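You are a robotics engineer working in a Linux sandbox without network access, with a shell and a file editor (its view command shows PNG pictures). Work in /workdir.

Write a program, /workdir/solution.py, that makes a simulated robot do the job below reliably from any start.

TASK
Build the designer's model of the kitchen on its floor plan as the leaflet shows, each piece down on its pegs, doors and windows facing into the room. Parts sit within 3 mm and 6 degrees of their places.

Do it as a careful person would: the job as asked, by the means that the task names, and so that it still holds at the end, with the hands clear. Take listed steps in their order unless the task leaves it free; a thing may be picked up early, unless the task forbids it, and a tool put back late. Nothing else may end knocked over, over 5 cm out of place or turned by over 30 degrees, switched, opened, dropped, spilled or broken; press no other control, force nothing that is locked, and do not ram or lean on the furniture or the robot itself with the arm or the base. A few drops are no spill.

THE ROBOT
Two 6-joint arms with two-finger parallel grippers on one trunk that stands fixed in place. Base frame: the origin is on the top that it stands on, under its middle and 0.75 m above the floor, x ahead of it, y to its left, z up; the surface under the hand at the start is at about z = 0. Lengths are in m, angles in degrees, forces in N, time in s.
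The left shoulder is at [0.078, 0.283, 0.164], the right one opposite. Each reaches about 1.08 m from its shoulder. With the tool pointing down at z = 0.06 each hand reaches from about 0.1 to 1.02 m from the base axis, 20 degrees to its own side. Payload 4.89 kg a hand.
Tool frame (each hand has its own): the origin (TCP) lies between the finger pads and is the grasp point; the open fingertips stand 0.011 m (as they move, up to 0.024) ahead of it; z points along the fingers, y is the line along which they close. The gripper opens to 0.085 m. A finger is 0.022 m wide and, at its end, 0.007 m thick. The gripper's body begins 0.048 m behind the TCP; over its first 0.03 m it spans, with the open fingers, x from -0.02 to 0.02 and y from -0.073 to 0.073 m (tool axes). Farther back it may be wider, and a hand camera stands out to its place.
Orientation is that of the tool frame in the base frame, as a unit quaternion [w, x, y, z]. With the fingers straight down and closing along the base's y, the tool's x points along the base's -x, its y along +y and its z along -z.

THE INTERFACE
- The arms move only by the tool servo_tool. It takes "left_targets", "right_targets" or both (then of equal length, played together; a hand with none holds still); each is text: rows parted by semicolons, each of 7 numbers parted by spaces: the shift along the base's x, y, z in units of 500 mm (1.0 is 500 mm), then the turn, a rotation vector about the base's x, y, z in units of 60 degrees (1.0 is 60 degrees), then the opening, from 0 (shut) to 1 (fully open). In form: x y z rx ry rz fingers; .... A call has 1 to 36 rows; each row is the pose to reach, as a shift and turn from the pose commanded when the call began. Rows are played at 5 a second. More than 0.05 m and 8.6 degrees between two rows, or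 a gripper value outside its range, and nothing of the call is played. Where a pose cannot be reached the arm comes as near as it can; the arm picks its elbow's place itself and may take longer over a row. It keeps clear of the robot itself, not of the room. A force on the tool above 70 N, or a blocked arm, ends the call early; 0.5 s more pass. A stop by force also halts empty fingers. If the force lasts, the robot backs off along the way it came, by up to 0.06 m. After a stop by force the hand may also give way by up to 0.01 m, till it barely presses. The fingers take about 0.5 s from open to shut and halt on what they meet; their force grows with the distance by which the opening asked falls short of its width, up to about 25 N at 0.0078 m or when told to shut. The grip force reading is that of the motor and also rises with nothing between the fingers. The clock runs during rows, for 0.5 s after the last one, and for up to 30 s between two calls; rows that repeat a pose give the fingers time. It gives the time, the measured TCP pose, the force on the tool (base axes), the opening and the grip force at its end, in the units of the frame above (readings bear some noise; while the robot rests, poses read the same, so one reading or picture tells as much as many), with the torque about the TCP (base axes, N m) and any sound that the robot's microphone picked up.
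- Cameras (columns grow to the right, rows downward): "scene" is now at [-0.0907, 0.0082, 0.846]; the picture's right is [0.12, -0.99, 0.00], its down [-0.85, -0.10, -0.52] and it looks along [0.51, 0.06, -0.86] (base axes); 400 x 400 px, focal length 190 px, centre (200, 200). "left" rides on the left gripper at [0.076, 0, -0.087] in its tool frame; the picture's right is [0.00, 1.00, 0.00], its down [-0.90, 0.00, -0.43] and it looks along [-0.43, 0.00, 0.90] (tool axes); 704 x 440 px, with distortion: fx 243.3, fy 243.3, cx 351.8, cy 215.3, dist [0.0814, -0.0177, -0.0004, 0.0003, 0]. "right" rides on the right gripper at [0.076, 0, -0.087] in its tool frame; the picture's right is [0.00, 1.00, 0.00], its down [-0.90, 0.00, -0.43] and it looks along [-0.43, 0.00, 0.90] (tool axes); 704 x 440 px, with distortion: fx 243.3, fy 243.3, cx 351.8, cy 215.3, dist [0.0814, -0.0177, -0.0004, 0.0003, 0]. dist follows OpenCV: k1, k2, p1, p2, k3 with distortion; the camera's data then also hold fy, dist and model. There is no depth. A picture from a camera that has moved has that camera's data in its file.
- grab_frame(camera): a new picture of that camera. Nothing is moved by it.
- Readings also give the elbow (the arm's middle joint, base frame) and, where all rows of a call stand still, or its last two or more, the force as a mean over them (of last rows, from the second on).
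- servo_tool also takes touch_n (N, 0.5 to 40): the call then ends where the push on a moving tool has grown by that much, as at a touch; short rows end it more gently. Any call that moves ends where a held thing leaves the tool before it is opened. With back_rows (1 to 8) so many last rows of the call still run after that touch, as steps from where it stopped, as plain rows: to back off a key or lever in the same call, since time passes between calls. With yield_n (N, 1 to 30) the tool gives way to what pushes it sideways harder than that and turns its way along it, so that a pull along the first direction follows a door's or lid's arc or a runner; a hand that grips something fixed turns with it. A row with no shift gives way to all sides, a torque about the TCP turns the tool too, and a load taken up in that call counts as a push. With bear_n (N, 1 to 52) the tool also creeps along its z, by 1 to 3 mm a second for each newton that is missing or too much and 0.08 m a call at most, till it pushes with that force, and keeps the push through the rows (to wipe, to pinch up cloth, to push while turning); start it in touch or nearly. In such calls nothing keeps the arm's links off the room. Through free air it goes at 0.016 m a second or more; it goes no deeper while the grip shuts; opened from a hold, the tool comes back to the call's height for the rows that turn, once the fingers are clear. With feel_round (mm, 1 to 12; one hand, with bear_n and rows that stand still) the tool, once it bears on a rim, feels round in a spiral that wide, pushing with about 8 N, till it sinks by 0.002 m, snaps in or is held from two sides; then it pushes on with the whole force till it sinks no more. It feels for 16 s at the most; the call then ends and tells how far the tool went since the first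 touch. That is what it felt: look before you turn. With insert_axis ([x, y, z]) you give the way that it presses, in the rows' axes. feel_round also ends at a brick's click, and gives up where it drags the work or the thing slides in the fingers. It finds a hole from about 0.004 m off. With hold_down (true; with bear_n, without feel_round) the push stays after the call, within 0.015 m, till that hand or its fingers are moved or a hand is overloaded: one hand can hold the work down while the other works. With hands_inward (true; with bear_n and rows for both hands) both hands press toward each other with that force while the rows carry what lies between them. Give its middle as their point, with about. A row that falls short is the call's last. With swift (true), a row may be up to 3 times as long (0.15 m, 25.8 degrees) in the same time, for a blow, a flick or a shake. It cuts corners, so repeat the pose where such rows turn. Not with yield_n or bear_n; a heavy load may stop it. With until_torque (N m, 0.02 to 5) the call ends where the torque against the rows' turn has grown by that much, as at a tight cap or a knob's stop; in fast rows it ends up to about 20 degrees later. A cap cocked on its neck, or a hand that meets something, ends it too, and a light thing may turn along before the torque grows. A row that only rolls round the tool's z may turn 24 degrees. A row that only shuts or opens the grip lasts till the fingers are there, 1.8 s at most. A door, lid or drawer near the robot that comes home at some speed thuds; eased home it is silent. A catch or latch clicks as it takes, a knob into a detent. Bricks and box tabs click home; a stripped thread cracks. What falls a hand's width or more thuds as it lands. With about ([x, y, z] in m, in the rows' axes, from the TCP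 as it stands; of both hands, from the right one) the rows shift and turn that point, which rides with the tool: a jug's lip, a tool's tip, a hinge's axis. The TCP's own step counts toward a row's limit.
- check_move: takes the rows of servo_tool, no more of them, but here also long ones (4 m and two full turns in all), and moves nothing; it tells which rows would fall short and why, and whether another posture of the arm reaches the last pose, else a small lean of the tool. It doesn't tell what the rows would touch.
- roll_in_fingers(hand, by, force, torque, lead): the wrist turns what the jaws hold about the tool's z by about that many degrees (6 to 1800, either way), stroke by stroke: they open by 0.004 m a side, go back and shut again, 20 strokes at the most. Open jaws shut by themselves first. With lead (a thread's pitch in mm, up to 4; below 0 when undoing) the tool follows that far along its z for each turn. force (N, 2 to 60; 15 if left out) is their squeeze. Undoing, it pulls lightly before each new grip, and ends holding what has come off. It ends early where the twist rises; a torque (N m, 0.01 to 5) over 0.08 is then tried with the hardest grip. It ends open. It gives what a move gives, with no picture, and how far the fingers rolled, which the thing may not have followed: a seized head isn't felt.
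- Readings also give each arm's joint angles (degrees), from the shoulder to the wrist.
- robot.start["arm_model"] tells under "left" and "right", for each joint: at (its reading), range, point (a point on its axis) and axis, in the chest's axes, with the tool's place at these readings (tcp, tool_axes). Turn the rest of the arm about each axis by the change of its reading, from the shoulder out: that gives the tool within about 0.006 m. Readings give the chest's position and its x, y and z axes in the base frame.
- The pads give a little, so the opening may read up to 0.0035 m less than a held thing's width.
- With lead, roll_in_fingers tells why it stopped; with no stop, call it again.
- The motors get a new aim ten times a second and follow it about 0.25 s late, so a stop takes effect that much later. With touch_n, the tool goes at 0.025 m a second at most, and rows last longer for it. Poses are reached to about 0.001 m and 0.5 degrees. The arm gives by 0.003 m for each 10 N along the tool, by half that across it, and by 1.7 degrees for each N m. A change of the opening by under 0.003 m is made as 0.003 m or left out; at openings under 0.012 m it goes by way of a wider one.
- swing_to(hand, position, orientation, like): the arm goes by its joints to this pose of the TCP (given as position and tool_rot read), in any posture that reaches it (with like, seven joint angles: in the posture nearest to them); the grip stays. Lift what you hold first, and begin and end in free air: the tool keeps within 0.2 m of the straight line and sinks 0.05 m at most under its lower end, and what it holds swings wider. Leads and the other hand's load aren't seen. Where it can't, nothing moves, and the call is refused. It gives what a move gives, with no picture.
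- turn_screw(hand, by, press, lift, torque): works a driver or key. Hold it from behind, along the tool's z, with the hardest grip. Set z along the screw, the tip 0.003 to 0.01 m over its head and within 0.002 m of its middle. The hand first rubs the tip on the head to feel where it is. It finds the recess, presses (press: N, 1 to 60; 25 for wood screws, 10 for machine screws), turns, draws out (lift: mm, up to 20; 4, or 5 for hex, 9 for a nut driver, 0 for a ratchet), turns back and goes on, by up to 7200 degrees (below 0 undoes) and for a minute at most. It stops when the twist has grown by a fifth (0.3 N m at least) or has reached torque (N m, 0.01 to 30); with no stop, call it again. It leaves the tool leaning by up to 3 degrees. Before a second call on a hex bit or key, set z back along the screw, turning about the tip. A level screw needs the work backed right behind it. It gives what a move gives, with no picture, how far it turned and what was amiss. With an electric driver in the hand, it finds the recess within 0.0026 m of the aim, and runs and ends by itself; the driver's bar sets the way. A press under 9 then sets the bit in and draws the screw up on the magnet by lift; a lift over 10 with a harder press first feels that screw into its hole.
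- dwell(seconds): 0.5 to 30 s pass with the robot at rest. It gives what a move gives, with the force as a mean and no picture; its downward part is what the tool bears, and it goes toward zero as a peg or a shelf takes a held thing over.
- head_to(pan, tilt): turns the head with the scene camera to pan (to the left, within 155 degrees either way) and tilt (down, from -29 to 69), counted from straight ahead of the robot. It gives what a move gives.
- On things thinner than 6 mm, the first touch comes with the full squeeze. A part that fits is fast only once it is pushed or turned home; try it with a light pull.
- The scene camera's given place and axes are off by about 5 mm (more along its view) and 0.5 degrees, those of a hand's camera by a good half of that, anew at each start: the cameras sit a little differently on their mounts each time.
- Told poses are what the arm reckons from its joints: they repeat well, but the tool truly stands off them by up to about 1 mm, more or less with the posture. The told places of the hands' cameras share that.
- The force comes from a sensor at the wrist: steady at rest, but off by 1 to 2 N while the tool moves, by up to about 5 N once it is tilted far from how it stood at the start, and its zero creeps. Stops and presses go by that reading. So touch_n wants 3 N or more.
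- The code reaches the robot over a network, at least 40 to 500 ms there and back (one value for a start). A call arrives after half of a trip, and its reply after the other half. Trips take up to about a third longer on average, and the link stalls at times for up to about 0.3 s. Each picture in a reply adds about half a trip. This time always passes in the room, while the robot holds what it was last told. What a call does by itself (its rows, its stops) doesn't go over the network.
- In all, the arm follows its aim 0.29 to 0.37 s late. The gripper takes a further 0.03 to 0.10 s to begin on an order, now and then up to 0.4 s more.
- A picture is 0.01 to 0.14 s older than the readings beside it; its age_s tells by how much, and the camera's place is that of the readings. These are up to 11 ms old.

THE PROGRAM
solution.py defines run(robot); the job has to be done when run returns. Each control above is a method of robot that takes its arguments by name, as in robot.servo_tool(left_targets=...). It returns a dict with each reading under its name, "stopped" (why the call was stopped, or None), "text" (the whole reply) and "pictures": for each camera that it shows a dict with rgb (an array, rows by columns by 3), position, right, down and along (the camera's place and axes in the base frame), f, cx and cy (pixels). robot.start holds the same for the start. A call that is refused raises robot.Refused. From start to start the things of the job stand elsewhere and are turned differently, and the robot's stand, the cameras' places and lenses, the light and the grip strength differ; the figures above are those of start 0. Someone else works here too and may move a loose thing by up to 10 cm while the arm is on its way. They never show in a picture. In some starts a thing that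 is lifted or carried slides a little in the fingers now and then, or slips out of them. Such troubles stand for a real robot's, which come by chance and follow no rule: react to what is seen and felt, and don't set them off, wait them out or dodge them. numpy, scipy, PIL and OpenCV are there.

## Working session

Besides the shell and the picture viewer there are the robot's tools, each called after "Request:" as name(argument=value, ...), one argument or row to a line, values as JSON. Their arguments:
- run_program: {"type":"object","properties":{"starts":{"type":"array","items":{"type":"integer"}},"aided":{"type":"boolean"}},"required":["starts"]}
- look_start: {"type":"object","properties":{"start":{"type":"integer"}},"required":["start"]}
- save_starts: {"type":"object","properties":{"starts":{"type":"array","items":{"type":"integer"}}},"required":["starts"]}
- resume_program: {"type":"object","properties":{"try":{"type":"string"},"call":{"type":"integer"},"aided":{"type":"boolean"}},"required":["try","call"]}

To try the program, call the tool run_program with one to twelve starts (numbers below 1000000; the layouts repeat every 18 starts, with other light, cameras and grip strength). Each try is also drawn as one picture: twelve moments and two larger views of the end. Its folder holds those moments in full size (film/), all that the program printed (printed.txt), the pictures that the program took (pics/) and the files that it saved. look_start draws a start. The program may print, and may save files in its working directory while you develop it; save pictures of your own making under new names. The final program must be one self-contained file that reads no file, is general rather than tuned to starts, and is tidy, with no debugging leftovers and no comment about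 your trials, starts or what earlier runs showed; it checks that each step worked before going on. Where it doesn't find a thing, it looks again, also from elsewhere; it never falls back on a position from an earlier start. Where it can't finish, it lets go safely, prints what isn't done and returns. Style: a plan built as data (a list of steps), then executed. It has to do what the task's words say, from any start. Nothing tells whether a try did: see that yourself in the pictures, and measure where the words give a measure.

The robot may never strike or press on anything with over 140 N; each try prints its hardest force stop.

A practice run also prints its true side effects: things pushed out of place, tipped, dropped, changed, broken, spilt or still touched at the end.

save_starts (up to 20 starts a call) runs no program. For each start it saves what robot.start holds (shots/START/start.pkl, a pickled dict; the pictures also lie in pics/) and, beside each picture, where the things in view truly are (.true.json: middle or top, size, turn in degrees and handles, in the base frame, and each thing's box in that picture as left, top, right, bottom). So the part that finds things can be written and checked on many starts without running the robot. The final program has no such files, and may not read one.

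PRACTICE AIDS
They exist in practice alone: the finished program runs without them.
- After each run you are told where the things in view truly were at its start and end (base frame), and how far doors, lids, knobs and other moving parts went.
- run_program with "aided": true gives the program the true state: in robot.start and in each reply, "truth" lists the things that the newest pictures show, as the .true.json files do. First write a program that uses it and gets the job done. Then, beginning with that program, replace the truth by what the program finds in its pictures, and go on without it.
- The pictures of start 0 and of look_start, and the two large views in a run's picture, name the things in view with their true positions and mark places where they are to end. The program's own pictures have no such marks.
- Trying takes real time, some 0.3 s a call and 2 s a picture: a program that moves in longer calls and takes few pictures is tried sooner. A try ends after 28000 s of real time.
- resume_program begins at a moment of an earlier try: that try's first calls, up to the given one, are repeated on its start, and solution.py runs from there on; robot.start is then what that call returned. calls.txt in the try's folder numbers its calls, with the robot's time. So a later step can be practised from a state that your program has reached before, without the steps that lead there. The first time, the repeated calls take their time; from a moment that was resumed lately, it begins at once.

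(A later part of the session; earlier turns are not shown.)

```bash
cd /workdir; cat /tmp/d0.txt; echo ------; cat /tmp/d1.txt; wc -l dev/m_*.py
```

```text
layout 0
   crown molding left w33 o49 contact [2. 0. 8.] spread 6.7 lean 12 12 merit 0.60 park [3] shun 0
   island top right w55 o71 contact [  0. -12.   7.] spread 6.5 lean 12 12 merit 0.41 park [3] shun 0
     slow hutch wall 24
     slow window wall 83
  cpu 141 robot 934
layout 1
   china cupboard right w22 o28 contact [ 3.  0. 37.] spread 8.9 lean 12 12 merit 0.81 park [0] shun 0
At the crown molding: the crown molding can't be taken.
At the crown molding: the crown molding can't be taken.
  FAILED the crown molding isn't in its place
  cpu 212 robot 300
layout 2
   pantry left w33 o49 contact [-7.  0. 65.] spread 8.1 lean 45 45 merit 0.12 park [0] shun 0
   island top right w55 o71 contact [ 0. -9.  7.] spread 5.5 lean 22 22 merit 0.26 park [3] shun 0
     slow hutch wall 26
     slow window wall 46
  cpu 98 robot 966
layout 3
   crown molding right w33 o49 contact [34.  0.  9.] spread 6.2 lean 22 22 merit -0.04 park [0] shun 0
   island top left w55 o71 contact [  0. -18.   7.] spread 3.5 lean 45 45 merit -0.55 park [0] shun 0
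     slow hutch wall 26
     slow window wall 64
  cpu 123 robot 948
layout 4
At the island top: the island top can't be taken.
At the island top: the island top can't be taken.
  FAILED the island top isn't in its place
  cpu 129 robot 514
layout 5
   crown molding left w33 o49 contact [-36.   0.   9.] spread 6.2 lean 22 22 merit -0.07 park [0] shun 0
     slow hutch wall 28
  cpu 57 robot 900
layout 6
   crown molding right w33 o49 contact [-12.   0.   9.] spread 5.0 lean 33 33 merit 0.01 park [0] shun 0
     slow hutch wall 26
At the patio door wall: the left arm finds no way.
  FAILED the patio door wall can't be found
  cpu 51 robot 815
layout 7
   beadboard niche right w18 o24 contact [-0.  0. 14.] spread 9.4 lean 0 0 merit 0.94 park [0] shun 0
     slow pantry 12
   island top right w55 o71 contact [ 0. -7.  7.] spread 6.5 lean 12 12 merit 0.49 park [0] shun 0
     slow hutch wall 26
     slow window wall 61
  cpu 119 robot 944
layout 8
   beadboard niche right w79 o85 contact [ 0.  0. 16.] spread 7.7 lean 0 0 merit 0.77 park [0] shun 0
   island top right w55 o71 contact [0. 1. 7.] spread 5.5 lean 22 22 merit 0.41 park [1] shun 0
     slow hutch wall 28
     slow window wall 56
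  cpu 105 robot 925
------
layout 9
   drawer chest right w79 o85 contact [ 0.  1. 37.] spread 10.2 lean 22 22 merit 0.85 park [0] shun 0
   island top right w55 o71 contact [ 0. -4.  7.] spread 5.5 lean 22 22 merit 0.34 park [1] shun 0
   pedal bin right w16 o32 contact [ 0.  1. 18.] spread 5.4 lean 33 33 merit 0.22 park [0] shun 0
     slow hutch wall 28
At the patio door wall: the left arm finds no way.
  FAILED the patio door wall can't be found
  cpu 65 robot 824
layout 10
   crown molding left w33 o49 contact [-7.  0.  9.] spread 6.5 lean 12 12 merit 0.50 park [1] shun 0
     slow hutch wall 32
  cpu 59 robot 893
layout 11
     slow pantry 44
   pedal bin right w16 o32 contact [-1.  0. 18.] spread 5.4 lean 33 33 merit 0.22 park [0] shun 2
   microwave left w28 o44 contact [ 1.  0. 11.] spread 6.8 lean 12 12 merit 0.63 park [1] shun 2
     slow hutch wall 44
At the patio door wall: the patio door wall can't be taken.
At the patio door wall: the patio door wall can't be taken.
  FAILED the patio door wall isn't in its place
  cpu 378 robot 797
layout 12
   island top right w55 o71 contact [ 0. -2.  7.] spread 6.5 lean 12 12 merit 0.58 park [1] shun 0
At the microwave: the microwave can't be taken.
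At the microwave: the microwave can't be taken.
  FAILED the microwave isn't in its place
  cpu 78 robot 647
layout 13
   crown molding left w33 o49 contact [22.  0.  9.] spread 5.0 lean 33 33 merit -0.15 park [3] shun 0
     slow crown molding 9
     slow hutch wall 36
At the patio door wall: the left arm finds no way.
Traceback (most recent call last):
  File "/workdir/dev/dry.py", line 60, in <module>
    t1=time.time(); b.carry_out(st)
                    ~~~~~~~~~~~^^^^
  File "sol", line 1803, in carry_out
  File "sol", line 1794, in mend
  File "sol", line 1742, in withdraw
  File "sol", line 1060, in move
  File "sol", line 1030, in between
  File "sol", line 1022, in yaw_and_lean
TypeError: 'NoneType' object is not subscriptable
  118 dev/m_arm.py
   64 dev/m_base.py
  110 dev/m_body.py
  101 dev/m_detect.py
  102 dev/m_face.py
   59 dev/m_floor.py
  133 dev/m_grip.py
  142 dev/m_kit.py
  139 dev/m_plan.py
   95 dev/m_site.py
   93 dev/m_solid.py
  297 dev/m_view.py
  397 dev/m_work.py
 1850 total
```

```bash
cd /workdir/dev; cat m_base.py m_solid.py m_body.py m_view.py
```

```text
import functools
import heapq
import itertools
from dataclasses import dataclass, field

import cv2
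import numpy as np
from scipy import ndimage
from scipy.spatial.transform import Rotation

# ----------------------------------------------------------------------------
# Geometry.  A pose is a 4 x 4 matrix; lengths are in m and angles in degrees.
# ----------------------------------------------------------------------------

MM = 0.001
X, Y, Z = np.eye(3)


def turn(rotvec):
    return Rotation.from_rotvec(np.radians(rotvec)).as_matrix()


def rotvec_of(matrix):
    return np.degrees(Rotation.from_matrix(matrix[:3, :3]).as_rotvec())


def pose(position=(0, 0, 0), axes=np.eye(3)):
    result = np.eye(4)
    result[:3, :3], result[:3, 3] = axes, position
    return result


def flat_pose(x, y, z, yaw):
    return pose((x, y, z), turn(yaw * Z))


def inv(frame):
    return pose(-frame[:3, :3].T @ frame[:3, 3], frame[:3, :3].T)


def apply(frame, points):
    return np.asarray(points) @ frame[:3, :3].T + frame[:3, 3]


def shifted(frame, shift):
    return pose(frame[:3, 3] + shift, frame[:3, :3])


def yaw_of(frame):
    return np.degrees(np.arctan2(frame[1, 0], frame[0, 0]))


def wrap(angle):
    return (angle + 180) % 360 - 180


def unit(vectors):
    return vectors / np.maximum(np.linalg.norm(vectors, axis=-1, keepdims=True), 1e-12)


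def spaced(start, end, step):
    """Points from start to end, at most a step apart."""
    start, end = np.asarray(start, float), np.asarray(end, float)
    return np.linspace(start, end, int(np.ceil(np.linalg.norm(end - start) / step)) + 1)


class Boxes:
    """A set of turned boxes: their middles, axes and half sizes."""

    def __init__(self, middles=(), axes=(), halves=()):
        self.middles = np.reshape(middles, (-1, 3))
        self.axes = np.reshape(axes, (-1, 3, 3))
        self.halves = np.reshape(halves, (-1, 3))

    @classmethod
    def spanning(cls, *spans):
        """Boxes from (x0, x1, y0, y1, z0, z1), given in mm."""
        ends = np.reshape(spans, (-1, 3, 2)) * MM
        return cls(ends.mean(2), [np.eye(3)] * len(ends), np.ptp(ends, axis=2) / 2)

    def __len__(self):
        return len(self.middles)

    def __add__(self, other):
        return Boxes(*(np.concatenate([getattr(self, name), getattr(other, name)])
                       for name in ("middles", "axes", "halves")))

    def __getitem__(self, index):
        return Boxes(self.middles[index], self.axes[index], self.halves[index])

    def at(self, frame):
        return Boxes(apply(frame, self.middles), frame[:3, :3] @ self.axes, self.halves)

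    def grown(self, margin):
        return Boxes(self.middles, self.axes, self.halves + margin)

    def widened(self, margin):
        """The boxes grown sideways only."""
        return Boxes(self.middles, self.axes, self.halves + margin * np.sqrt(np.maximum(1 - self.axes[:, 2] ** 2, 0)))

    def corners(self):
        signs = np.array(list(itertools.product((-1, 1), repeat=3)))
        return self.middles[:, None] + (signs * self.halves[:, None]) @ self.axes.transpose(0, 2, 1)

    def distances(self, points):
        """Distance of each point from each box, as boxes by points."""
        local = (np.reshape(points, (1, -1, 3)) - self.middles[:, None]) @ self.axes
        return np.linalg.norm(np.maximum(np.abs(local) - self.halves[:, None], 0), axis=2)

    def hide(self, eye, points):
        """Which of the points lie behind or inside a box, as seen from the eye."""
        origin = (eye - self.middles)[:, None] @ self.axes
        ways = (points - eye) @ self.axes + 1e-12
        near = (-np.sign(ways) * self.halves[:, None] - origin) / ways
        far = (np.sign(ways) * self.halves[:, None] - origin) / ways
        enter, leave = near.max(2), far.min(2)
        return ((enter < leave) & (enter < 1) & (leave > 0)).any(0)

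    def gap(self, other, enough=0.05):
        """The least gap to the other boxes, below zero where they overlap."""
        if not len(self) or not len(other):
            return enough
        reach = np.linalg.norm(self.halves, axis=1)
        theirs, mine = np.nonzero(other.distances(self.middles) - reach < enough)
        if not len(mine):
            return enough
        first, second = self.axes[mine].transpose(0, 2, 1), other.axes[theirs].transpose(0, 2, 1)
        crossed = unit(np.cross(first[:, :, None], second[:, None]).reshape(-1, 9, 3))
        ways = np.concatenate([first, second, crossed], axis=1)
        apart = np.abs(ways @ (other.middles[theirs] - self.middles[mine])[:, :, None])
        apart -= np.abs(ways @ self.axes[mine]) @ self.halves[mine][:, :, None]
        apart -= np.abs(ways @ other.axes[theirs]) @ other.halves[theirs][:, :, None]
        apart[np.linalg.norm(ways, axis=2) < 0.5] = -np.inf
        return min(enough, apart.max(axis=1).min())


@dataclass
class Balls:
    """A set of balls, which stands for the round links of an arm."""
    middles: np.ndarray
    radii: np.ndarray

    def __add__(self, other):
        return Balls(np.vstack([self.middles, other.middles]), np.r_[self.radii, other.radii])

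    def gap(self, other):
        if isinstance(other, Boxes):
            return (other.distances(self.middles) - self.radii).min(initial=1.0)
        apart = np.linalg.norm(self.middles[:, None] - other.middles, axis=2)
        return (apart - self.radii[:, None] - other.radii).min()

    def hide(self, eye, points):
        ways, offsets = unit(points - eye), self.middles - eye
        along = ways @ offsets.T
        aside = (offsets ** 2).sum(1) - along ** 2
        before = along < np.linalg.norm(points - eye, axis=1)[:, None]
        return ((aside < self.radii ** 2) & (along > 0) & before).any(1)


# ----------------------------------------------------------------------------
# The robot's shape
# ----------------------------------------------------------------------------

DOWN = np.diag([-1.0, 1.0, -1.0])
FULL_OPENING = 0.085
WRIST_BEHIND_TCP, WRIST_ASIDE, WRIST_LINK = 0.242, 0.134, 0.1
UPPER_ARM, FOREARM = 0.425, 0.392
CAMERA_AT = np.array([0.076, 0, -0.087])
HEAD_POST = Boxes.spanning((-160, 35, -45, 45, 0, 60), (-160, -15, -35, 35, 0, 900))


def tool_pose(position, yaw, lean=(0, 0, 0)):
    """The tool pointing down, turned by yaw and then leaned by a rotation vector."""
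    return pose(position, turn(lean) @ turn(yaw * Z) @ DOWN)


def fingertip_reach(width):
    """How far the fingertips stand ahead of the TCP at an opening."""
    return np.sqrt(0.0571 ** 2 - (0.0376 - (FULL_OPENING - width) / 2) ** 2) - 0.0323


@functools.lru_cache(maxsize=None)
def hand_boxes(width_mm):
    """The gripper in the tool frame: the two pads first, the camera and its stalk last."""
    half, tip = width_mm / 2, fingertip_reach(width_mm * MM) / MM
    knee = (59, -62 - 0.58 * half)
    bars = [((half + 3.5, tip - 34.5), (half + 3.5, tip - 3.5), 7, 22),
            ((half + 10, tip - 40), (half + 10, tip - 9), 6, 15),
            ((half + 8, tip - 43), (half + 24.5, tip - 52), 13, 28),
            ((half + 7.5, tip - 44), (12.7, -79), 12, 39),
            ((half + 24.5, tip - 52), knee, 13, 28),
            (knee, (30, -86), 14, 20)]
    boxes = Boxes()
    for start, end, thickness, breadth in bars:
        for side in (1, -1):
            ends = np.array([(0, side * y, z) for y, z in (start, end)]) * MM
            way = unit(ends[1] - ends[0])
            size = breadth * MM, thickness * MM, np.linalg.norm(ends[1] - ends[0]) + thickness * MM
            boxes += Boxes(ends.mean(0), np.column_stack([X, np.cross(way, X), way]), np.divide(size, 2))
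    return boxes + Boxes.spanning((-15, 15, -22, 22, -104, -49), (-15, 15, -42, 42, -104, -66),
                                  (-38, 38, -38, 38, -160, -102), (-58, -37, -17, 17, -123, -82),
                                  (37, 66, -4, 4, -126, -104), (62, 97, -12, 12, -118, -81))


def hand_at(tool, width):
    return hand_boxes(round(width / MM)).at(tool)


@dataclass
class Posture:
    """How an arm stands for a tool pose: its plane's heading, its wrist's turn and its links."""
    heading: float
    twist: float
    foot: Balls
    upper: Balls
    fore: Balls
    wrist: Balls

    @property
    def moving(self):
        return self.upper + self.fore + self.wrist

    @property
    def links(self):
        return self.foot + self.moving


def tubes(*parts):
    """Balls along tubes, each given by its two ends and its radius."""
    chains = [spaced(start, end, 0.5 * radius) for start, end, radius in parts]
    return Balls(np.vstack(chains), np.repeat([part[2] for part in parts], [len(chain) for chain in chains]))


def posture_for(shoulder, tool):
    """The elbow-up posture that reaches a tool pose, or None."""
    inward = -np.sign(shoulder[1])
    along = tool[:3, 2]
    wrist = tool[:3, 3] - WRIST_BEHIND_TCP * along
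    offset = wrist - shoulder
    radius = np.hypot(*offset[:2])
    if radius < WRIST_ASIDE + 0.01:
        return None
    heading = np.arctan2(offset[1], offset[0]) - inward * np.arcsin(WRIST_ASIDE / radius)
    ahead = np.array([np.cos(heading), np.sin(heading), 0])
    across = np.cross(Z, ahead)
    aside = inward * across
    hinge = unit(np.cross(along, across))
    twist = np.degrees(np.arctan2(np.cross(hinge, tool[:3, 0]) @ along, -hinge @ tool[:3, 0]))
    fore_end = wrist - WRIST_LINK * hinge - WRIST_ASIDE * aside
    chord = fore_end - shoulder
    length = np.linalg.norm(chord)
    if not 0.13 < length < UPPER_ARM + FOREARM - 0.01:
        return None
    part = (length ** 2 + UPPER_ARM ** 2 - FOREARM ** 2) / (2 * length)
    elbow = (shoulder + part * unit(chord)
             + np.sqrt(UPPER_ARM ** 2 - part ** 2) * np.cross(unit(chord), across))
    foot = tubes((shoulder * [1, 1, -0.2], shoulder * [1, 1, -0.15], 0.082),
                 (shoulder * [1, 1, 0.2], shoulder + 0.02 * Z, 0.062))
    upper = tubes((shoulder, shoulder + 0.165 * aside, 0.062),
                  (shoulder + 0.138 * aside, elbow + 0.138 * aside, 0.055),
                  (elbow + 0.165 * aside, elbow + 0.01 * aside, 0.062))
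    fore_part = elbow + 0.64 * (fore_end - elbow)
    outer = tubes((fore_part, fore_end, 0.043),
                  (fore_end - 0.02 * aside, fore_end + WRIST_ASIDE * aside, 0.043),
                  (wrist - (WRIST_LINK + 0.03) * hinge, wrist, 0.043),
                  (wrist - 0.03 * along, wrist + 0.08 * along, 0.043))
    return Posture(np.degrees(heading), twist, foot, upper, tubes((elbow, fore_part, 0.043)), outer)


# ----------------------------------------------------------------------------
# Pictures, and fitting the edges of a known shape to them
# ----------------------------------------------------------------------------

def nudged(frame, values):
    """A pose moved along and turned about its own axes: three shifts, three turns."""
    return frame @ pose(values[:3], turn(values[3:6]))


class View:
    """A picture with its camera's pose, and what of it the robot itself covers."""

    def __init__(self, picture, mount=np.zeros(6), covers=()):
        self.rgb = picture["rgb"].astype(np.float32)
        self.focal = np.array([picture["f"], picture.get("fy", picture["f"])])
        self.centre = np.array([picture["cx"], picture["cy"]])
        self.lens = np.asarray(picture.get("dist", np.zeros(5)), float)
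        axes = np.column_stack([picture["right"], picture["down"], picture["along"]])
        self.told = pose(picture["position"], Rotation.from_matrix(axes).as_matrix())
        self.camera = nudged(self.told, mount)
        self.free = self.uncovered(covers)

    @property
    def eye(self):
        return self.camera[:3, 3]

    def uncovered(self, covers, coarse=4):
        rows, columns = self.rgb.shape[:2]
        grid = np.mgrid[:rows:coarse, :columns:coarse][::-1].transpose(1, 2, 0) + (coarse - 1) / 2
        matrix = np.array([[self.focal[0], 0, self.centre[0]], [0, self.focal[1], self.centre[1]], Z])
        flat = cv2.undistortPoints(grid.reshape(-1, 1, 2), matrix, self.lens).reshape(-1, 2)
        far = apply(self.camera, unit(np.column_stack([flat, np.ones(len(flat))])))
        covered = np.zeros(len(far), bool)
        for solid in covers:
            covered |= solid.hide(self.eye, far)
        covered = ndimage.binary_dilation(covered.reshape(grid.shape[:2]))
        free = ~np.kron(covered, np.ones((coarse, coarse), bool))[:rows, :columns]
        free[:3] = free[-3:] = free[:, :3] = free[:, -3:] = False
        return free

    def pixels(self, points):
        """Where points of the camera's own frame show; off the picture if they don't."""
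        depth = points[..., 2]
        x, y = (points[..., i] / np.maximum(depth, 1e-6) for i in (0, 1))
        square = x * x + y * y
        shown = (depth > 0.01) & (square < 3.0)
        square = np.minimum(square, 3.0)
        k1, k2, p1, p2, k3 = self.lens
        bulge = 1 + square * (k1 + square * (k2 + square * k3))
        bent = np.stack([x * bulge + 2 * p1 * x * y + p2 * (square + 2 * x * x),
                         y * bulge + 2 * p2 * x * y + p1 * (square + 2 * y * y)], axis=-1)
        return np.where(shown[..., None], bent * self.focal + self.centre, -50.0)

    def project(self, points):
        return self.pixels(apply(inv(self.camera), points))

    def shows(self, pixels):
        rows, columns = self.free.shape
        return self.free[np.clip(pixels[..., 1] + 0.5, 0, rows - 1).astype(int),
                         np.clip(pixels[..., 0] + 0.5, 0, columns - 1).astype(int)]

    def colours(self, pixels, how=cv2.INTER_CUBIC):
        maps = pixels.reshape(-1, pixels.shape[-2], 2).astype(np.float32)
        found = cv2.remap(self.rgb, maps, None, how, borderMode=cv2.BORDER_REPLICATE)
        return found.reshape(*pixels.shape[:-1], 3)

    def find_edges(self, pixels, normals, radius, rising):
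        """Along each normal: the offset of the best edge within the radius, and its strength."""
        steps = np.arange(-radius - 3, radius + 3.01, 0.5)
        lines = pixels[:, None] + steps[:, None] * normals[:, None]
        sideways = (normals[:, ::-1] * [1, -1])[:, None]
        profile = sum(self.colours(lines + shift * sideways) for shift in (-1, 0, 1)) / 3
        slope = 2 * ndimage.gaussian_filter1d(profile, 1.3, axis=1, order=1)
        strength = np.where(rising[:, None], np.maximum(slope @ [0.2, 0.3, 0.5], 0), np.sqrt((slope ** 2).mean(2)))
        before, here, after = strength[:, 5:-7], strength[:, 6:-6], strength[:, 7:-5]
        offsets = steps[6:-6]
        peak = (here >= before) & (here > after)
        merit = peak * np.sqrt(here) * np.exp(-(offsets / radius) ** 2)
        best = np.arange(len(pixels)), merit.argmax(1)
        bend = np.minimum(before[best] - 2 * here[best] + after[best], -1e-6)
        fine = 0.25 * (before[best] - after[best]) / bend
        return offsets[best[1]] + np.clip(fine, -0.25, 0.25), here[best] * peak[best]


# Sorts of edges: a body's; the rim of a bright, flat area; an inked line round such an area.  The last
# two run counter-clockwise, and a blurred picture shows an inked line a little to its bright side.
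BODY, RIM, INK = range(3)
FAINT_EDGE, INK_SHIFT = 2.0, 0.6


@dataclass
class Outline:
    """Sample points on a shape's edges, with each edge's direction and sort, and the shape's solid."""
    points: np.ndarray
    ways: np.ndarray
    sorts: np.ndarray
    solid: Boxes = field(default_factory=Boxes)

    @classmethod
    def of(cls, edges, step, sort):
        points, ways = [], []
        for start, end in np.asarray(edges, float):
            length = np.linalg.norm(end - start)
            inset = min(1.5 * MM, 0.3 * length) * unit(end - start)
            samples = spaced(start + inset, end - inset, min(step, max(length / 6, 2 * MM)))
            points += list(samples)
            ways += [unit(end - start)] * len(samples)
        return cls(np.reshape(points, (-1, 3)), np.reshape(ways, (-1, 3)), np.full(len(points), sort))

    @classmethod
    def of_blocks(cls, blocks, solid):
        """The outer edges of blocks that may adjoin each other."""
        edges = [(corners[i], corners[i | bit]) for corners in blocks.corners()
                 for bit in (4, 2, 1) for i in range(8) if not i & bit]
        whole = cls.of(edges, 3 * MM, BODY)
        first, second = np.roll(whole.ways, 1, axis=1), np.roll(whole.ways, 2, axis=1)
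        filled = sum((solid.distances(whole.points + 0.6 * MM * (a * first + b * second)) == 0).any(0)
                     for a in (-1, 1) for b in (-1, 1))
        return cls(whole.points[filled == 1], whole.ways[filled == 1], whole.sorts[filled == 1], solid)

    @classmethod
    def of_drum(cls, radius, height):
        """The two rims of an upright cylinder."""
        spokes = np.array([turn(angle * Z) @ X for angle in range(0, 360, 12)])
        core = Boxes([height / 2 * Z] * 6, [turn(angle * Z) for angle in range(0, 90, 15)],
                     [(0.7 * radius, 0.7 * radius, height / 2)] * 6)
        return cls(np.vstack([radius * spokes, radius * spokes + height * Z]), np.tile(np.cross(Z, spokes), (2, 1)),
                   np.full(2 * len(spokes), BODY), core)

    def __add__(self, other):
        return Outline(np.vstack([self.points, other.points]), np.vstack([self.ways, other.ways]),
                       np.r_[self.sorts, other.sorts], self.solid + other.solid)

    def at(self, frame):
        return Outline(apply(frame, self.points), self.ways @ frame[:3, :3].T, self.sorts, self.solid.at(frame))

    def only(self, chosen):
        return Outline(self.points[chosen], self.ways[chosen], self.sorts[chosen], self.solid)

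    def seen(self, view, frame, others):
        """The samples that a view shows of the shape at a pose."""
        points = apply(frame, self.points)
        index = np.flatnonzero(view.shows(view.project(points)))
        blockers = self.solid.grown(-0.15 * MM).at(frame) + others
        return index[~blockers.hide(view.eye, points[index])]


@dataclass
class Match:
    """What one view says about an outline: for each sample, where the edge was found."""
    view: View
    index: np.ndarray
    normals: np.ndarray
    found: np.ndarray
    strength: np.ndarray
    misses: np.ndarray = None

    @property
    def hits(self):
        return (self.strength > FAINT_EDGE) & (np.abs(self.misses) < 1.0)


def match_edges(outline, view, frame, others, radius):
    index = outline.seen(view, frame, others)
    points = apply(frame, outline.points[index])
    pixels = view.project(points)
    tangents = view.project(points + MM * outline.ways[index] @ frame[:3, :3].T) - pixels
    scale = MM * view.focal[0] / np.linalg.norm(points - view.eye, axis=1)
    keep = np.linalg.norm(tangents, axis=1) > 0.3 * scale
    index, pixels, normals = index[keep], pixels[keep], unit(tangents[keep])[:, ::-1] * [1, -1]
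    if len(index) < 3:
        return None
    offsets, strength = view.find_edges(pixels, normals, radius, outline.sorts[index] != BODY)
    return Match(view, index, normals, pixels + offsets[:, None] * normals, strength, -offsets)


def fit_outline(outline, views, frame_for, doubts, radii, others=Boxes()):
    """Adjust values, which start at zero, till the outline lies on the pictures' edges.

    frame_for(values, view) is the shape's pose as that view sees it; doubts tell how far each
    value may well be off; radii are the search widths, in pixels, of the successive rounds.
    Returns the values, their covariance and the last round's matches.
    """
    doubts = np.r_[doubts, 0.3]
    values, steps = np.zeros(len(doubts)), np.diag(doubts * 1e-3)
    stiffness, matches = np.diag(doubts ** -2), []
    inked = outline.sorts == INK

    def misses_at(trial):
        return np.concatenate([
            ((m.view.project(apply(frame_for(trial[:-1], m.view), outline.points[m.index])) - m.found)
             * m.normals).sum(1) + (INK_SHIFT + trial[-1]) * inked[m.index] for m in matches])

    for radius in radii:
        matches = [match_edges(outline, view, frame_for(values[:-1], view), others, radius)
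                   for view in views]
        matches = [m for m in matches if m]
        if not matches:
            break
        misses = misses_at(values)
        slopes = np.column_stack([(misses_at(values + step) - misses) / step.sum() for step in steps])
        strength = np.concatenate([m.strength for m in matches])
        trust = np.clip((strength - FAINT_EDGE) / 6, 0, 1)
        change = np.zeros(len(doubts))
        for softness in np.array([0.5, 0.3, 0.2, 0.15, 0.15]) * radius + 0.15:
            weights = trust / (1 + ((misses + slopes @ change) / softness) ** 2) ** 2
            stiffness = slopes.T @ (weights[:, None] * slopes) + np.diag(doubts ** -2)
            change = -np.linalg.solve(stiffness, slopes.T @ (weights * misses) + values / doubts ** 2)
        values = values + change
        ends = np.cumsum([len(m.index) for m in matches])[:-1]
        for m, part in zip(matches, np.split(misses + slopes @ change, ends)):
            m.misses = part
    return values[:-1], np.linalg.inv(stiffness)[:-1, :-1], matches


def share_hit(matches):
    """The share of the expected edge points that were found in place."""
    return np.concatenate([m.hits for m in matches]).mean() if matches else 0.0


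@dataclass
class Fit:
    """A fitted pose, the covariance of its six values, the share of edge points hit and their number."""
    pose: np.ndarray
    covariance: np.ndarray
    share: float
    count: int


def fit_pose(outline, views, guess, doubts, radii, others=Boxes(), about=(0, 0, 0)):
    """Fit a shape's whole pose; the doubts are along and about its own axes, at a point of it."""
    def frame_for(values, _=None):
        return nudged(guess @ pose(about), values) @ pose(np.negative(about))

    values, covariance, matches = fit_outline(outline, views, frame_for, doubts, radii, others)
    return Fit(frame_for(values), covariance, share_hit(matches), sum(len(m.index) for m in matches))


def slid(frame, values):
    """A pose shifted on the table and turned about the vertical."""
    return pose(frame[:3, 3] + [values[0], values[1], 0], turn(values[2] * Z) @ frame[:3, :3])


CELL = 2 * MM


def grid_over(x0, x1, y0, y1):
    """Points of a level plane: x runs with the columns and y with the rows."""
    return np.dstack(np.meshgrid(np.arange(x0, x1, CELL), np.arange(y0, y1, CELL))).astype(np.float32)


def edge_field(views, height, grid):
    """Edges at a height on which the views agree, as complex numbers at twice their normal's angle."""
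    points = np.dstack([grid, np.full(grid.shape[:2], height, np.float32)])
    total, weight = np.zeros(grid.shape[:2], np.complex64), np.full(grid.shape[:2], 0.5, np.float32)
    for view in views:
        coarse = view.project(points[::4, ::4]).astype(np.float32)
        near = (np.linalg.norm(points[::4, ::4] - view.eye, axis=2) < 0.55) & view.shows(coarse)
        if not near.any():
            continue
        part = tuple(slice(4 * span.start, 4 * span.stop) for span in ndimage.find_objects(near.astype(int))[0])
        pixels = view.project(points[part])
        level = cv2.GaussianBlur(np.log(view.colours(pixels, cv2.INTER_LINEAR) + 12), (0, 0), 0.6)
        slope = cv2.Sobel(level, -1, 1, 0, scale=1 / 8) + 1j * cv2.Sobel(level, -1, 0, 1, scale=1 / 8)
        square = (slope ** 2).sum(2) / 3
        shown = cv2.erode(view.shows(pixels).astype(np.uint8), np.ones((5, 5)))
        total[part] += shown * square / (cv2.dilate(np.abs(square), np.ones((3, 3))) + 0.04 ** 2)
        weight[part] += shown
    return total / weight


class Turned:
    """An edge field laid anew along a yaw, for scoring rectangles that are turned that way."""

    def __init__(self, edges, grid, yaw):
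        rows, columns = edges.shape
        self.yaw, axes = yaw, turn(yaw * Z)[:2, :2]
        corners = np.array([(0, 0), (columns, 0), (0, rows), (columns, rows)]) @ axes
        first, size = corners.min(0), np.ptp(corners, axis=0).astype(int) + 1
        self.frame = flat_pose(*(grid[0, 0] + CELL * axes @ first), 0, yaw)
        across = (edges * np.exp(-2j * np.radians(yaw))).real.astype(np.float32)
        self.across = cv2.warpAffine(across, np.column_stack([axes, axes @ first]), tuple(size),
                                     flags=cv2.INTER_LINEAR | cv2.WARP_INVERSE_MAP)

    def sides(self, x0, x1, y0, y1):
        """For each cell as the origin: how well each side of a rectangle, in mm, lies on an edge."""
        x0, x1, y0, y1 = np.multiply((x0, x1, y0, y1), MM / CELL)
        along_y = cv2.blur(self.across, (1, int(y1 - y0 - 1) | 1))
        along_x = cv2.blur(-self.across, (int(x1 - x0 - 1) | 1, 1))
        x, y = (x0 + x1) / 2, (y0 + y1) / 2
        return [cv2.warpAffine(image, np.array([(1, 0, -dx), (0, 1, -dy)]), image.shape[::-1])
                for image, dx, dy in ((along_y, x0, y), (along_y, x1, y), (along_x, x, y0), (along_x, x, y1))]

    def place(self, row, column):
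        return self.frame @ pose((column * CELL, row * CELL, 0))
```

```bash
cd /workdir/dev; cat m_kit.py m_floor.py m_face.py m_detect.py
```

```text
# ----------------------------------------------------------------------------
# The kit and the plan, in mm.  The floor plan's frame lies under the plate's middle, with x to the
# right and y to the back wall; a piece's frame lies under its middle and, once built, has those axes.
# ----------------------------------------------------------------------------

PLATE_SPAN, PLATE_TOP, PEG = (-178, 178, -131, 131), 20, 6
NEAR, RIGHT, LEFT = (0, -1, 0), (1, 0, 0), (-1, 0, 0)


def pair(x, y, about=(0, 0)):
    return (about[0] - x, about[1] - y), (about[0] + x, about[1] + y)


def peg_boxes(places, height):
    return Boxes.spanning(*[(x - 2, x + 2, y - 2, y + 2, height, height + PEG) for x, y in places])


def spots(columns, rows, width, height):
    """Marks of one size on a face, as seen from outside: to the right of its middle line, and up."""
    return tuple((x, y, width, height) for x in columns for y in rows)


@dataclass(frozen=True, eq=False)
class Kind:
    """A kind of piece."""
    name: str
    size: tuple
    holes: tuple
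    pegs: tuple = ()
    front: tuple = None      # the side with doors or windows
    marks: tuple = ()        # the dark knobs, seams and panes on that side
    parts: tuple = ()        # its blocks, if it is more than one plain block
    fittings: tuple = ()     # what else stands out from it
    lopsided: bool = False   # it has no front, but its pegs or blocks tell one end from the other
    speckled: bool = None    # whether it is, where that alone tells it from another kind
    round: bool = False
    racked: bool = False     # it comes standing on a peg strip

    def half(self):
        return np.multiply(self.size, MM / 2)

    def middle(self):
        return self.half * Z

    def hole_points(self):
        return np.array([(x, y, 0) for x, y in self.holes]) * MM

    def blocks(self):
        x, y, z = self.size
        return Boxes.spanning(*(self.parts or [(-x / 2, x / 2, -y / 2, y / 2, 0, z)]))

    def solid(self):
        return self.blocks + peg_boxes(self.pegs, self.size[2]) + Boxes.spanning(*self.fittings)

    def outline(self):
        if self.round:
            return Outline.of_drum(self.half[0], (self.size[2] - 1) * MM)
        return Outline.of_blocks(self.blocks, self.solid)

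    @property
    def free_turns(self):
        """The turns about its upright axis that leave it the same."""
        return range(0, 360, 30) if self.round else (0,) if self.front or self.lopsided else (0, 180)


CHEST = Kind("drawer chest", (79, 33, 50), pair(25, 0), pair(25, 0, (0, 7.5)), NEAR,
             spots((-19.7, 19.7), (12, 26.3, 40.6), 8, 2))
FRIDGE = Kind("fridge", (50, 42, 98), pair(14, 0), pair(14, 0), NEAR, ((-14, 60.5, 10, 16), (-4, 51, 1, 94)))
NICHE = Kind("beadboard niche", (79, 18, 27), pair(25, 0), pair(25, 0), NEAR,
             spots(range(-36, 37, 4), (13.5,), 0.5, 27))
CUPBOARD = Kind("fridge cupboard", (50, 42, 32), pair(14, 0), (), NEAR, spots((-4, 4), (5.7,), 2, 2) + ((0, 16, 0.3, 30),))
PANTRY = Kind("pantry", (27, 33, 125), pair(0, 8), ((0, 0),), NEAR, spots((0,), (43.5, 55.5), 2, 2))
CHINA = Kind("china cupboard", (79, 22, 47), pair(25, 0, (0, 2)), (), NEAR,
             spots((-29.6, -9.9, 9.9, 29.6), (23.5,), 13.5, 40))
CROWN = Kind("crown molding", (136, 33, 12), pair(54.5, 0), speckled=False)
KNEE_WALL = Kind("knee wall", (106, 20, 58), pair(35, 0), pair(35, 0))
ISLAND_BASE = Kind("island base", (48, 118, 43), pair(0, 40), pair(0, 40), RIGHT,
                   spots((-38.7, 0, 38.7), (36.6,), 6.5, 2) + spots((-38.7, 0, 38.7), (27.5,), 2, 2))
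SINK_UNIT = Kind("sink unit", (32, 133, 41), pair(0, 45), pair(0, 45), RIGHT,
                 spots((-49.8, -16.6, 16.6, 49.8), (34.8,), 6, 2) + spots((-49.8, -16.6, 16.6, 49.8), (25.7,), 2, 2))
BALUSTRADE = Kind("balustrade", (106, 12, 52), pair(35, 0), lopsided=True,
                  parts=((-39, 53, -6, 6, 43, 51.5), (-53, 53, -7, 7, 0, 9.5), (-53, -39, -7, 7, 9.5, 58)),
                  fittings=((-39, 52, -2, 2, 9.5, 43),))
ISLAND_TOP = Kind("island top", (55, 126, 10), pair(0, 40))
COUNTER = Kind("sink counter", (34, 135, 10), pair(0, 45), pair(0, 7, (-2, 48)), lopsided=True, speckled=True,
               fittings=((-15, -1, -2, 2, 10, 24),))
BIN = Kind("pedal bin", (16, 16, 23), ((0, 0),), round=True)
MICROWAVE = Kind("microwave", (20, 28, 17), pair(0, 7), (), RIGHT,
                 spots((-13.2, 6, 13.2), (8.5,), 1.6, 17) + spots((0,), (1, 16), 28, 2))
ARCH = Kind("arch", (116, 12, 140), pair(48, 0), racked=True,
            parts=((-58, 58, -6, 6, 113, 140), (-58, -38, -6, 6, 0, 113), (38, 58, -6, 6, 0, 113)),
            fittings=((-38, 38, -5.5, 5.5, 100, 113),))
HUTCH_WALL = Kind("hutch wall", (224, 12, 140), pair(85, 0), racked=True)
PATIO_WALL = Kind("patio door wall", (12, 236, 125), pair(0, 90), (), LEFT, spots((-27, 27), (56.5,), 50, 99), racked=True)
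WINDOW_WALL = Kind("window wall", (12, 236, 110), pair(0, 90), (), RIGHT, spots((-75.5, -45.5, -15.5), (80,), 26, 32),
                   racked=True)


@dataclass(frozen=True, eq=False)
class Step:
    """Put a piece of a kind down on its pegs, with its frame at a point of the floor plan's frame."""
    kind: Kind
    at: tuple

    @property
    def pose(self):
        return pose(np.multiply(self.at, MM))

    @property
    def footprint(self):
        (x, y, _), (width, depth, _) = self.at, self.kind.size
        return x - width / 2, x + width / 2, y - depth / 2, y + depth / 2


PLAN = [
    # leaflet step 2
    Step(CHEST, (89.4, 95.3, 20)), Step(FRIDGE, (-6, 90.8, 20)),
    # leaflet step 3
    Step(NICHE, (89.4, 102.8, 70)), Step(CUPBOARD, (-6, 90.8, 118)),
    # leaflet step 4
    Step(PANTRY, (35, 95.3, 20)), Step(CHINA, (89.4, 100.8, 97)), Step(PANTRY, (143.9, 95.3, 20)),
    # leaflet step 5
    Step(CROWN, (89.4, 95.3, 145)),
    # leaflet step 6
    Step(KNEE_WALL, (104.6, -109, 20)), Step(ISLAND_BASE, (-32.8, -55.2, 20)), Step(SINK_UNIT, (-140.6, -51.2, 20)),
    # leaflet step 7
    Step(BALUSTRADE, (104.6, -109, 78)), Step(ISLAND_TOP, (-32.8, -55.2, 63)), Step(COUNTER, (-140.6, -51.2, 61)),
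    # leaflet step 8
    Step(BIN, (-139.8, 61.8, 20)), Step(MICROWAVE, (-142.6, -3.2, 71)),
    # leaflet step 9
    Step(ARCH, (-113.3, 119, 20)), Step(HUTCH_WALL, (59.3, 119, 20)),
    # leaflet step 10
    Step(PATIO_WALL, (165.1, -6, 20)), Step(WINDOW_WALL, (-165.1, -6, 20)),
]


# ----------------------------------------------------------------------------
# The floor plan and the leaflet
# ----------------------------------------------------------------------------

def rectangle(x0, x1, y0, y1, z):
    """The edges of a level rectangle, given in mm, counter-clockwise."""
    corners = np.array([(x0, y0, z), (x1, y0, z), (x1, y1, z), (x0, y1, z)]) * MM
    return list(zip(corners, np.roll(corners, -1, axis=0)))


def plate_outline(footprints):
    inked = [edge for span in footprints for edge in rectangle(*span, PLATE_TOP)]
    return Outline.of(rectangle(*PLATE_SPAN, PLATE_TOP), 4 * MM, RIM) + Outline.of(inked, 4 * MM, INK)


FOOTPRINTS = [step.footprint for step in PLAN if step.at[2] == PLATE_TOP]
LARGE_FOOTPRINTS = [(x0, x1, y0, y1) for x0, x1, y0, y1 in FOOTPRINTS if min(x1 - x0, y1 - y0) > 18 and max(x1 - x0, y1 - y0) > 40]
PLATE_ROUGH, PLATE_FINE = plate_outline(LARGE_FOOTPRINTS), plate_outline(FOOTPRINTS)
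LEAFLET_LEAN = pose((0, 0, 6.5 * MM), turn(60 * X))
LEAFLET_OUTLINE = Outline.of(rectangle(-210, 210, 0, 269, 0), 8 * MM, RIM)
LEAFLET_SOLID = (Boxes.spanning((-211, 211, -2, 271, -8, 1)).at(LEAFLET_LEAN)
                 + Boxes.spanning((-211, 211, -2, 180, 0, 8), (-170, 170, 60, 180, 0, 100)))


def spot_plate(views):
    """The plate's rough pose: where its rim and its large footprints show best."""
    grid = grid_over(-0.05, 0.75, -0.42, 0.42)
    edges, best = edge_field(views, PLATE_TOP * MM, grid), (-np.inf, None)
    for yaw in range(0, 360, 2):
        laid = Turned(edges, grid, yaw)
        scores = sum(sum(laid.sides(*span)) for span in [PLATE_SPAN, *LARGE_FOOTPRINTS])
        if scores.max() > best[0]:
            best = scores.max(), laid.place(*np.unravel_index(scores.argmax(), scores.shape))
    return best[1]


def calibrate(views, floor):
    """The plate's pose and one camera's error on its mount, from views at several yaws."""
    mount, doubts = np.zeros(6), [10 * MM, 10 * MM, 3] + [4 * MM] * 3 + [0.5] * 3
    for outline, radii in (PLATE_ROUGH, (10, 8, 5, 3)), (PLATE_FINE, (2, 1.5, 1.5)):
        def as_seen(values, view):
            return view.camera @ inv(nudged(view.told, mount + values[3:])) @ slid(floor, values)

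        values, _, matches = fit_outline(outline, views, as_seen, doubts, radii)
        floor, mount = slid(floor, values), mount + values[3:]
    return floor, mount, share_hit(matches)


def find_leaflet(views, floor):
    """The pose of the leaflet's lower edge, looked for behind the plate."""
    best = -1, None
    for x, y in itertools.product((-0.04, -0.013, 0.013, 0.04), (0.15, 0.175, 0.2)):
        guess = floor @ pose((x, y, 0))
        values, _, matches = fit_outline(LEAFLET_OUTLINE, views, lambda v, _: slid(guess, v) @ LEAFLET_LEAN,
                                         [0.03, 0.03, 6], (20, 12, 8, 5, 3))
        best = max(best, (share_hit(matches), slid(guess, values)), key=lambda found: found[0])
    return best[1], best[0]


# ----------------------------------------------------------------------------
# Telling a piece's sides apart by its doors, pegs and holes
# ----------------------------------------------------------------------------

FACE_CELL = 0.5 * MM
DARK, TAN = np.array([-1.0, 0, 0]), np.array([1.0, 0, -1])


def band_passed(image, shown):
    """What is left of a face's picture without its shading."""
    weight = shown.astype(np.float32)
    for _ in range(2):
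        blurred, total = (cv2.GaussianBlur(layer.astype(np.float32), (0, 0), 6) for layer in (image * weight, weight))
        image = (image - blurred / np.maximum(total, 1e-3)) * weight
    return image


class Face:
    """One side of a kind of piece, with marks (x, y, width, height in mm about its middle) of a tint."""

    def __init__(self, kind, normal, marks=(), tint=DARK, lift=0.0):
        self.normal, self.tint = np.asarray(normal, float), tint
        up = Y if self.normal[2] else Z
        right = np.cross(up, self.normal)
        xs, ys = (np.arange(MM - abs(way @ kind.half), abs(way @ kind.half) - MM, FACE_CELL) for way in (right, up))
        self.middle = kind.middle + self.normal * (kind.half + lift)
        self.points = self.middle + xs[:, None] * right + ys[:, None, None] * up
        self.inset = np.minimum(abs(right @ kind.half) - np.abs(xs), abs(up @ kind.half) - np.abs(ys)[:, None])
        self.pattern = np.zeros(self.inset.shape, np.float32)
        for x, y, width, height in np.multiply(marks, MM):
            cover_x, cover_y = (np.clip((size / 2 - np.abs(cells - at)) / FACE_CELL + 0.5, 0, min(1, size / FACE_CELL))
                                for cells, at, size in ((xs, x, width), (ys, y, height)))
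            self.pattern = np.maximum(self.pattern, np.outer(cover_y, cover_x))

    def picture(self, frame, view, others):
        """The face as a view shows it, in log colours; which cells show; the cells to a pixel along each axis."""
        points = apply(frame, self.points)
        pixels = view.project(points)
        facing = unit(view.eye - points) @ frame[:3, :3] @ self.normal
        coarse = points[::4, ::4]
        hidden = others.grown(2.5 * MM).hide(view.eye, coarse.reshape(-1, 3)).reshape(coarse.shape[:2])
        shown = view.shows(pixels) & (facing > 0.15) & ~np.kron(hidden, np.ones((4, 4), bool))[:len(points), :points.shape[1]]
        if not shown.any():
            return np.zeros(points.shape), shown, None
        steps = np.stack([np.median(np.gradient(pixels, axis=axis)[shown], axis=0) for axis in (0, 1)], axis=1)
        grain = np.linalg.norm(np.linalg.pinv(steps), axis=1)
        shown &= self.inset > FACE_CELL * 1.5 * grain.max()
        return np.log(np.maximum(view.colours(pixels), 0) + 20), shown, grain

    def evidence(self, frame, view, others):
        """Above zero if the view shows the marks on the face, below if it shows that they aren't there."""
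        colours, shown, grain = self.picture(frame, view, others)
        if shown.sum() < 100:
            return 0.0
        seen = band_passed(ndimage.gaussian_filter(colours @ self.tint, 0.5 * grain), shown)
        expected = band_passed(ndimage.gaussian_filter(self.pattern, grain), shown)
        near = shown & ndimage.maximum_filter(np.abs(expected) > 0.3 * np.abs(expected).max(), 13)
        expected = (expected * near).astype(np.float32)
        agreement = cv2.matchTemplate(np.pad(seen, 3).astype(np.float32), expected, cv2.TM_CCORR).max()
        likeness = agreement / (np.linalg.norm(expected) * np.linalg.norm(seen[near]) + 1e-6)
        clearness = np.clip(np.linalg.norm(expected) / np.sqrt(grain.prod()) - 0.2, 0, 1.5)
        return (likeness - 0.47) * clearness * min(1, near.sum() / grain.prod() / 150)


@functools.lru_cache(maxsize=None)
def marked_faces(kind):
    """A kind's underside with its holes, its top if it has pegs, and its front if it has one."""
    faces = [Face(kind, -Z, [(-x, y, 4.5, 4.5) for x, y in kind.holes])]
    if kind.pegs:
        faces.append(Face(kind, Z, [(x, y, 4, 4) for x, y in kind.pegs], TAN, PEG * MM / 2))
    if kind.front:
        faces.append(Face(kind, kind.front, [(x, y - kind.size[2] / 2, *size) for x, y, *size in kind.marks]))
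    return faces


def lookalikes(piece):
    """The poses that a piece may have, given only the room that it takes."""
    kind = piece.kind
    turns = [np.eye(3)] if len(kind.free_turns) > 1 else [np.eye(3), turn(180 * Z)]
    if piece.tumbled:
        turns += [turn(180 * X) @ first for first in turns]
    return [piece.pose @ pose(kind.middle, axes) @ pose(-kind.middle) for axes in turns]


def telling_faces(piece):
    return marked_faces(piece.kind)[0 if piece.tumbled else -1:]


def face_piece(piece, views, others):
    """Give a piece the likeliest of its lookalike poses, and note whether the views leave a doubt."""
    kind, poses = piece.kind, lookalikes(piece)
    scores = np.zeros(len(poses))
    for view in nearest_views(views, piece.middle, 8) if len(poses) > 1 else ():
        fits = [fit_pose(kind.outline, [view], frame, (MM, MM, MM, 0.1, 0.1, 0.5), (2, 1.5), others) for frame in poses]
        if max(fit.share for fit in fits) > LEAST_SHARE:
            scores += [sum(face.evidence(fit.pose, view, others) for face in telling_faces(piece))
                       + 2 * fit.share * (kind.lopsided and bool(kind.parts)) for fit in fits]
    piece.pose = poses[scores.argmax()]
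    piece.faced = len(poses) == 1 or np.diff(np.sort(scores))[-1] > 0.4
    piece.scores = scores


# ----------------------------------------------------------------------------
# Finding the pieces
# ----------------------------------------------------------------------------

SURE_SHARE, LEAST_SHARE = 0.7, 0.58


@dataclass(eq=False)
class Piece:
    kind: Kind
    pose: np.ndarray
    share: float = 0.0       # how much of its outline the pictures bore out
    tumbled: bool = False    # whether it may have any side up
    faced: bool = False      # whether its pose is known to be the right one of those that look alike

    @property
    def solid(self):
        return self.kind.solid.at(self.pose)

    @property
    def middle(self):
        return apply(self.pose, self.kind.middle)

    @property
    def up(self):
        """The axis of its own that points most nearly up."""
        axis = np.abs(self.pose[2, :3]).argmax()
        return np.sign(self.pose[2, axis]) * np.eye(3)[axis]

    def overlaps(self, solid):
        return self.kind.blocks.at(self.pose).gap(solid) < -2.5 * MM


def solid_of(pieces):
    return sum((piece.solid for piece in pieces), Boxes())


def spot_tops(views, grid, height, width, depth, count):
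    """Likely poses of a level rectangle of a size in mm at a height."""
    edges, found = edge_field(views, height, grid), []
    for yaw in np.arange(0, 180, 2 if max(width, depth) > 100 else 4):
        laid = Turned(edges, grid, yaw)
        sides = laid.sides(-width / 2, width / 2, -depth / 2, depth / 2)
        scores = sum(sides) / 8 + functools.reduce(np.minimum, sides) / 2
        rows, columns = np.nonzero((scores > 0.08) & (scores == cv2.dilate(scores, np.ones((5, 5)))))
        for k in np.argsort(-scores[rows, columns])[:count]:
            found.append((scores[rows[k], columns[k]], laid.place(rows[k], columns[k])))
    kept = []
    for _, place in sorted(found, key=lambda item: -item[0]):
        if len(kept) < count and all(np.linalg.norm(place[:2, 3] - other[:2, 3]) > 8 * MM for other in kept):
            kept.append(place)
    return kept


def guesses(kind, views, grid, level, attitude=np.eye(3), count=30):
    """Where a piece of a kind may be, resting in an attitude on a level."""
    width, depth, height = np.abs(attitude @ kind.size)
    resting = pose((level + height * MM / 2) * Z, attitude) @ pose(-kind.middle)
    return [place @ resting for place in spot_tops(views, grid, level + height * MM, width, depth, count)]


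def nearest_views(views, point, count):
    showing = [view for view in views if view.shows(view.project(point[None]))[0]]
    return sorted(showing, key=lambda view: np.linalg.norm(view.eye - point))[:count]


def is_speckled(piece, views, others):
    face, spreads = Face(piece.kind, Z * np.sign(piece.pose[2, 2] + 0.5)), []
    for view in nearest_views(views, piece.middle, 3):
        colours, shown, _ = face.picture(piece.pose, view, others)
        if shown.mean() > 0.3:
            spreads.append(np.median(np.abs(band_passed(colours.mean(2), shown))[shown]))
    return bool(spreads) and np.median(spreads) > 0.018


def fit_loose(piece, views, others):
    """Move a piece to where the views show it, and rate the fit; only a tumbled one may lean."""
    kind, near = piece.kind, nearest_views(views, piece.middle, 7)
    doubts = np.r_[3 * MM, 3 * MM, 3 * MM, 4, 4, 4] * (1 if piece.tumbled else np.array([1, 1, 1e-3, 1e-3, 1e-3, 1]))
    fit = fit_pose(kind.outline, near, piece.pose, doubts, (5, 3, 2, 1.5)[not piece.tumbled:], others, kind.middle)
    piece.pose, piece.share = fit.pose, fit.share * fit.count / (fit.count + 12)


def choose_pieces(candidates, wanted, views, known):
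    """The candidates that fit best and don't overlap, one for each wanted kind."""
    chosen = []
    for _ in range(3):
        for piece in candidates:
            others = known + solid_of(other for other in chosen if not piece.overlaps(other.solid))
            fit_loose(piece, views, others)
            if piece.kind.speckled is not None and is_speckled(piece, views, others) != piece.kind.speckled:
                piece.share /= 2
        candidates = sorted((piece for piece in candidates if piece.share > 0.4), key=lambda piece: -piece.share)
        chosen, open_kinds = [], list(wanted)
        for piece in candidates:
            if piece.share > LEAST_SHARE and piece.kind in open_kinds and not piece.overlaps(known + solid_of(chosen)):
                chosen.append(piece)
                open_kinds.remove(piece.kind)
    return chosen, [piece for piece in candidates if not piece.overlaps(known + solid_of(chosen))]
```

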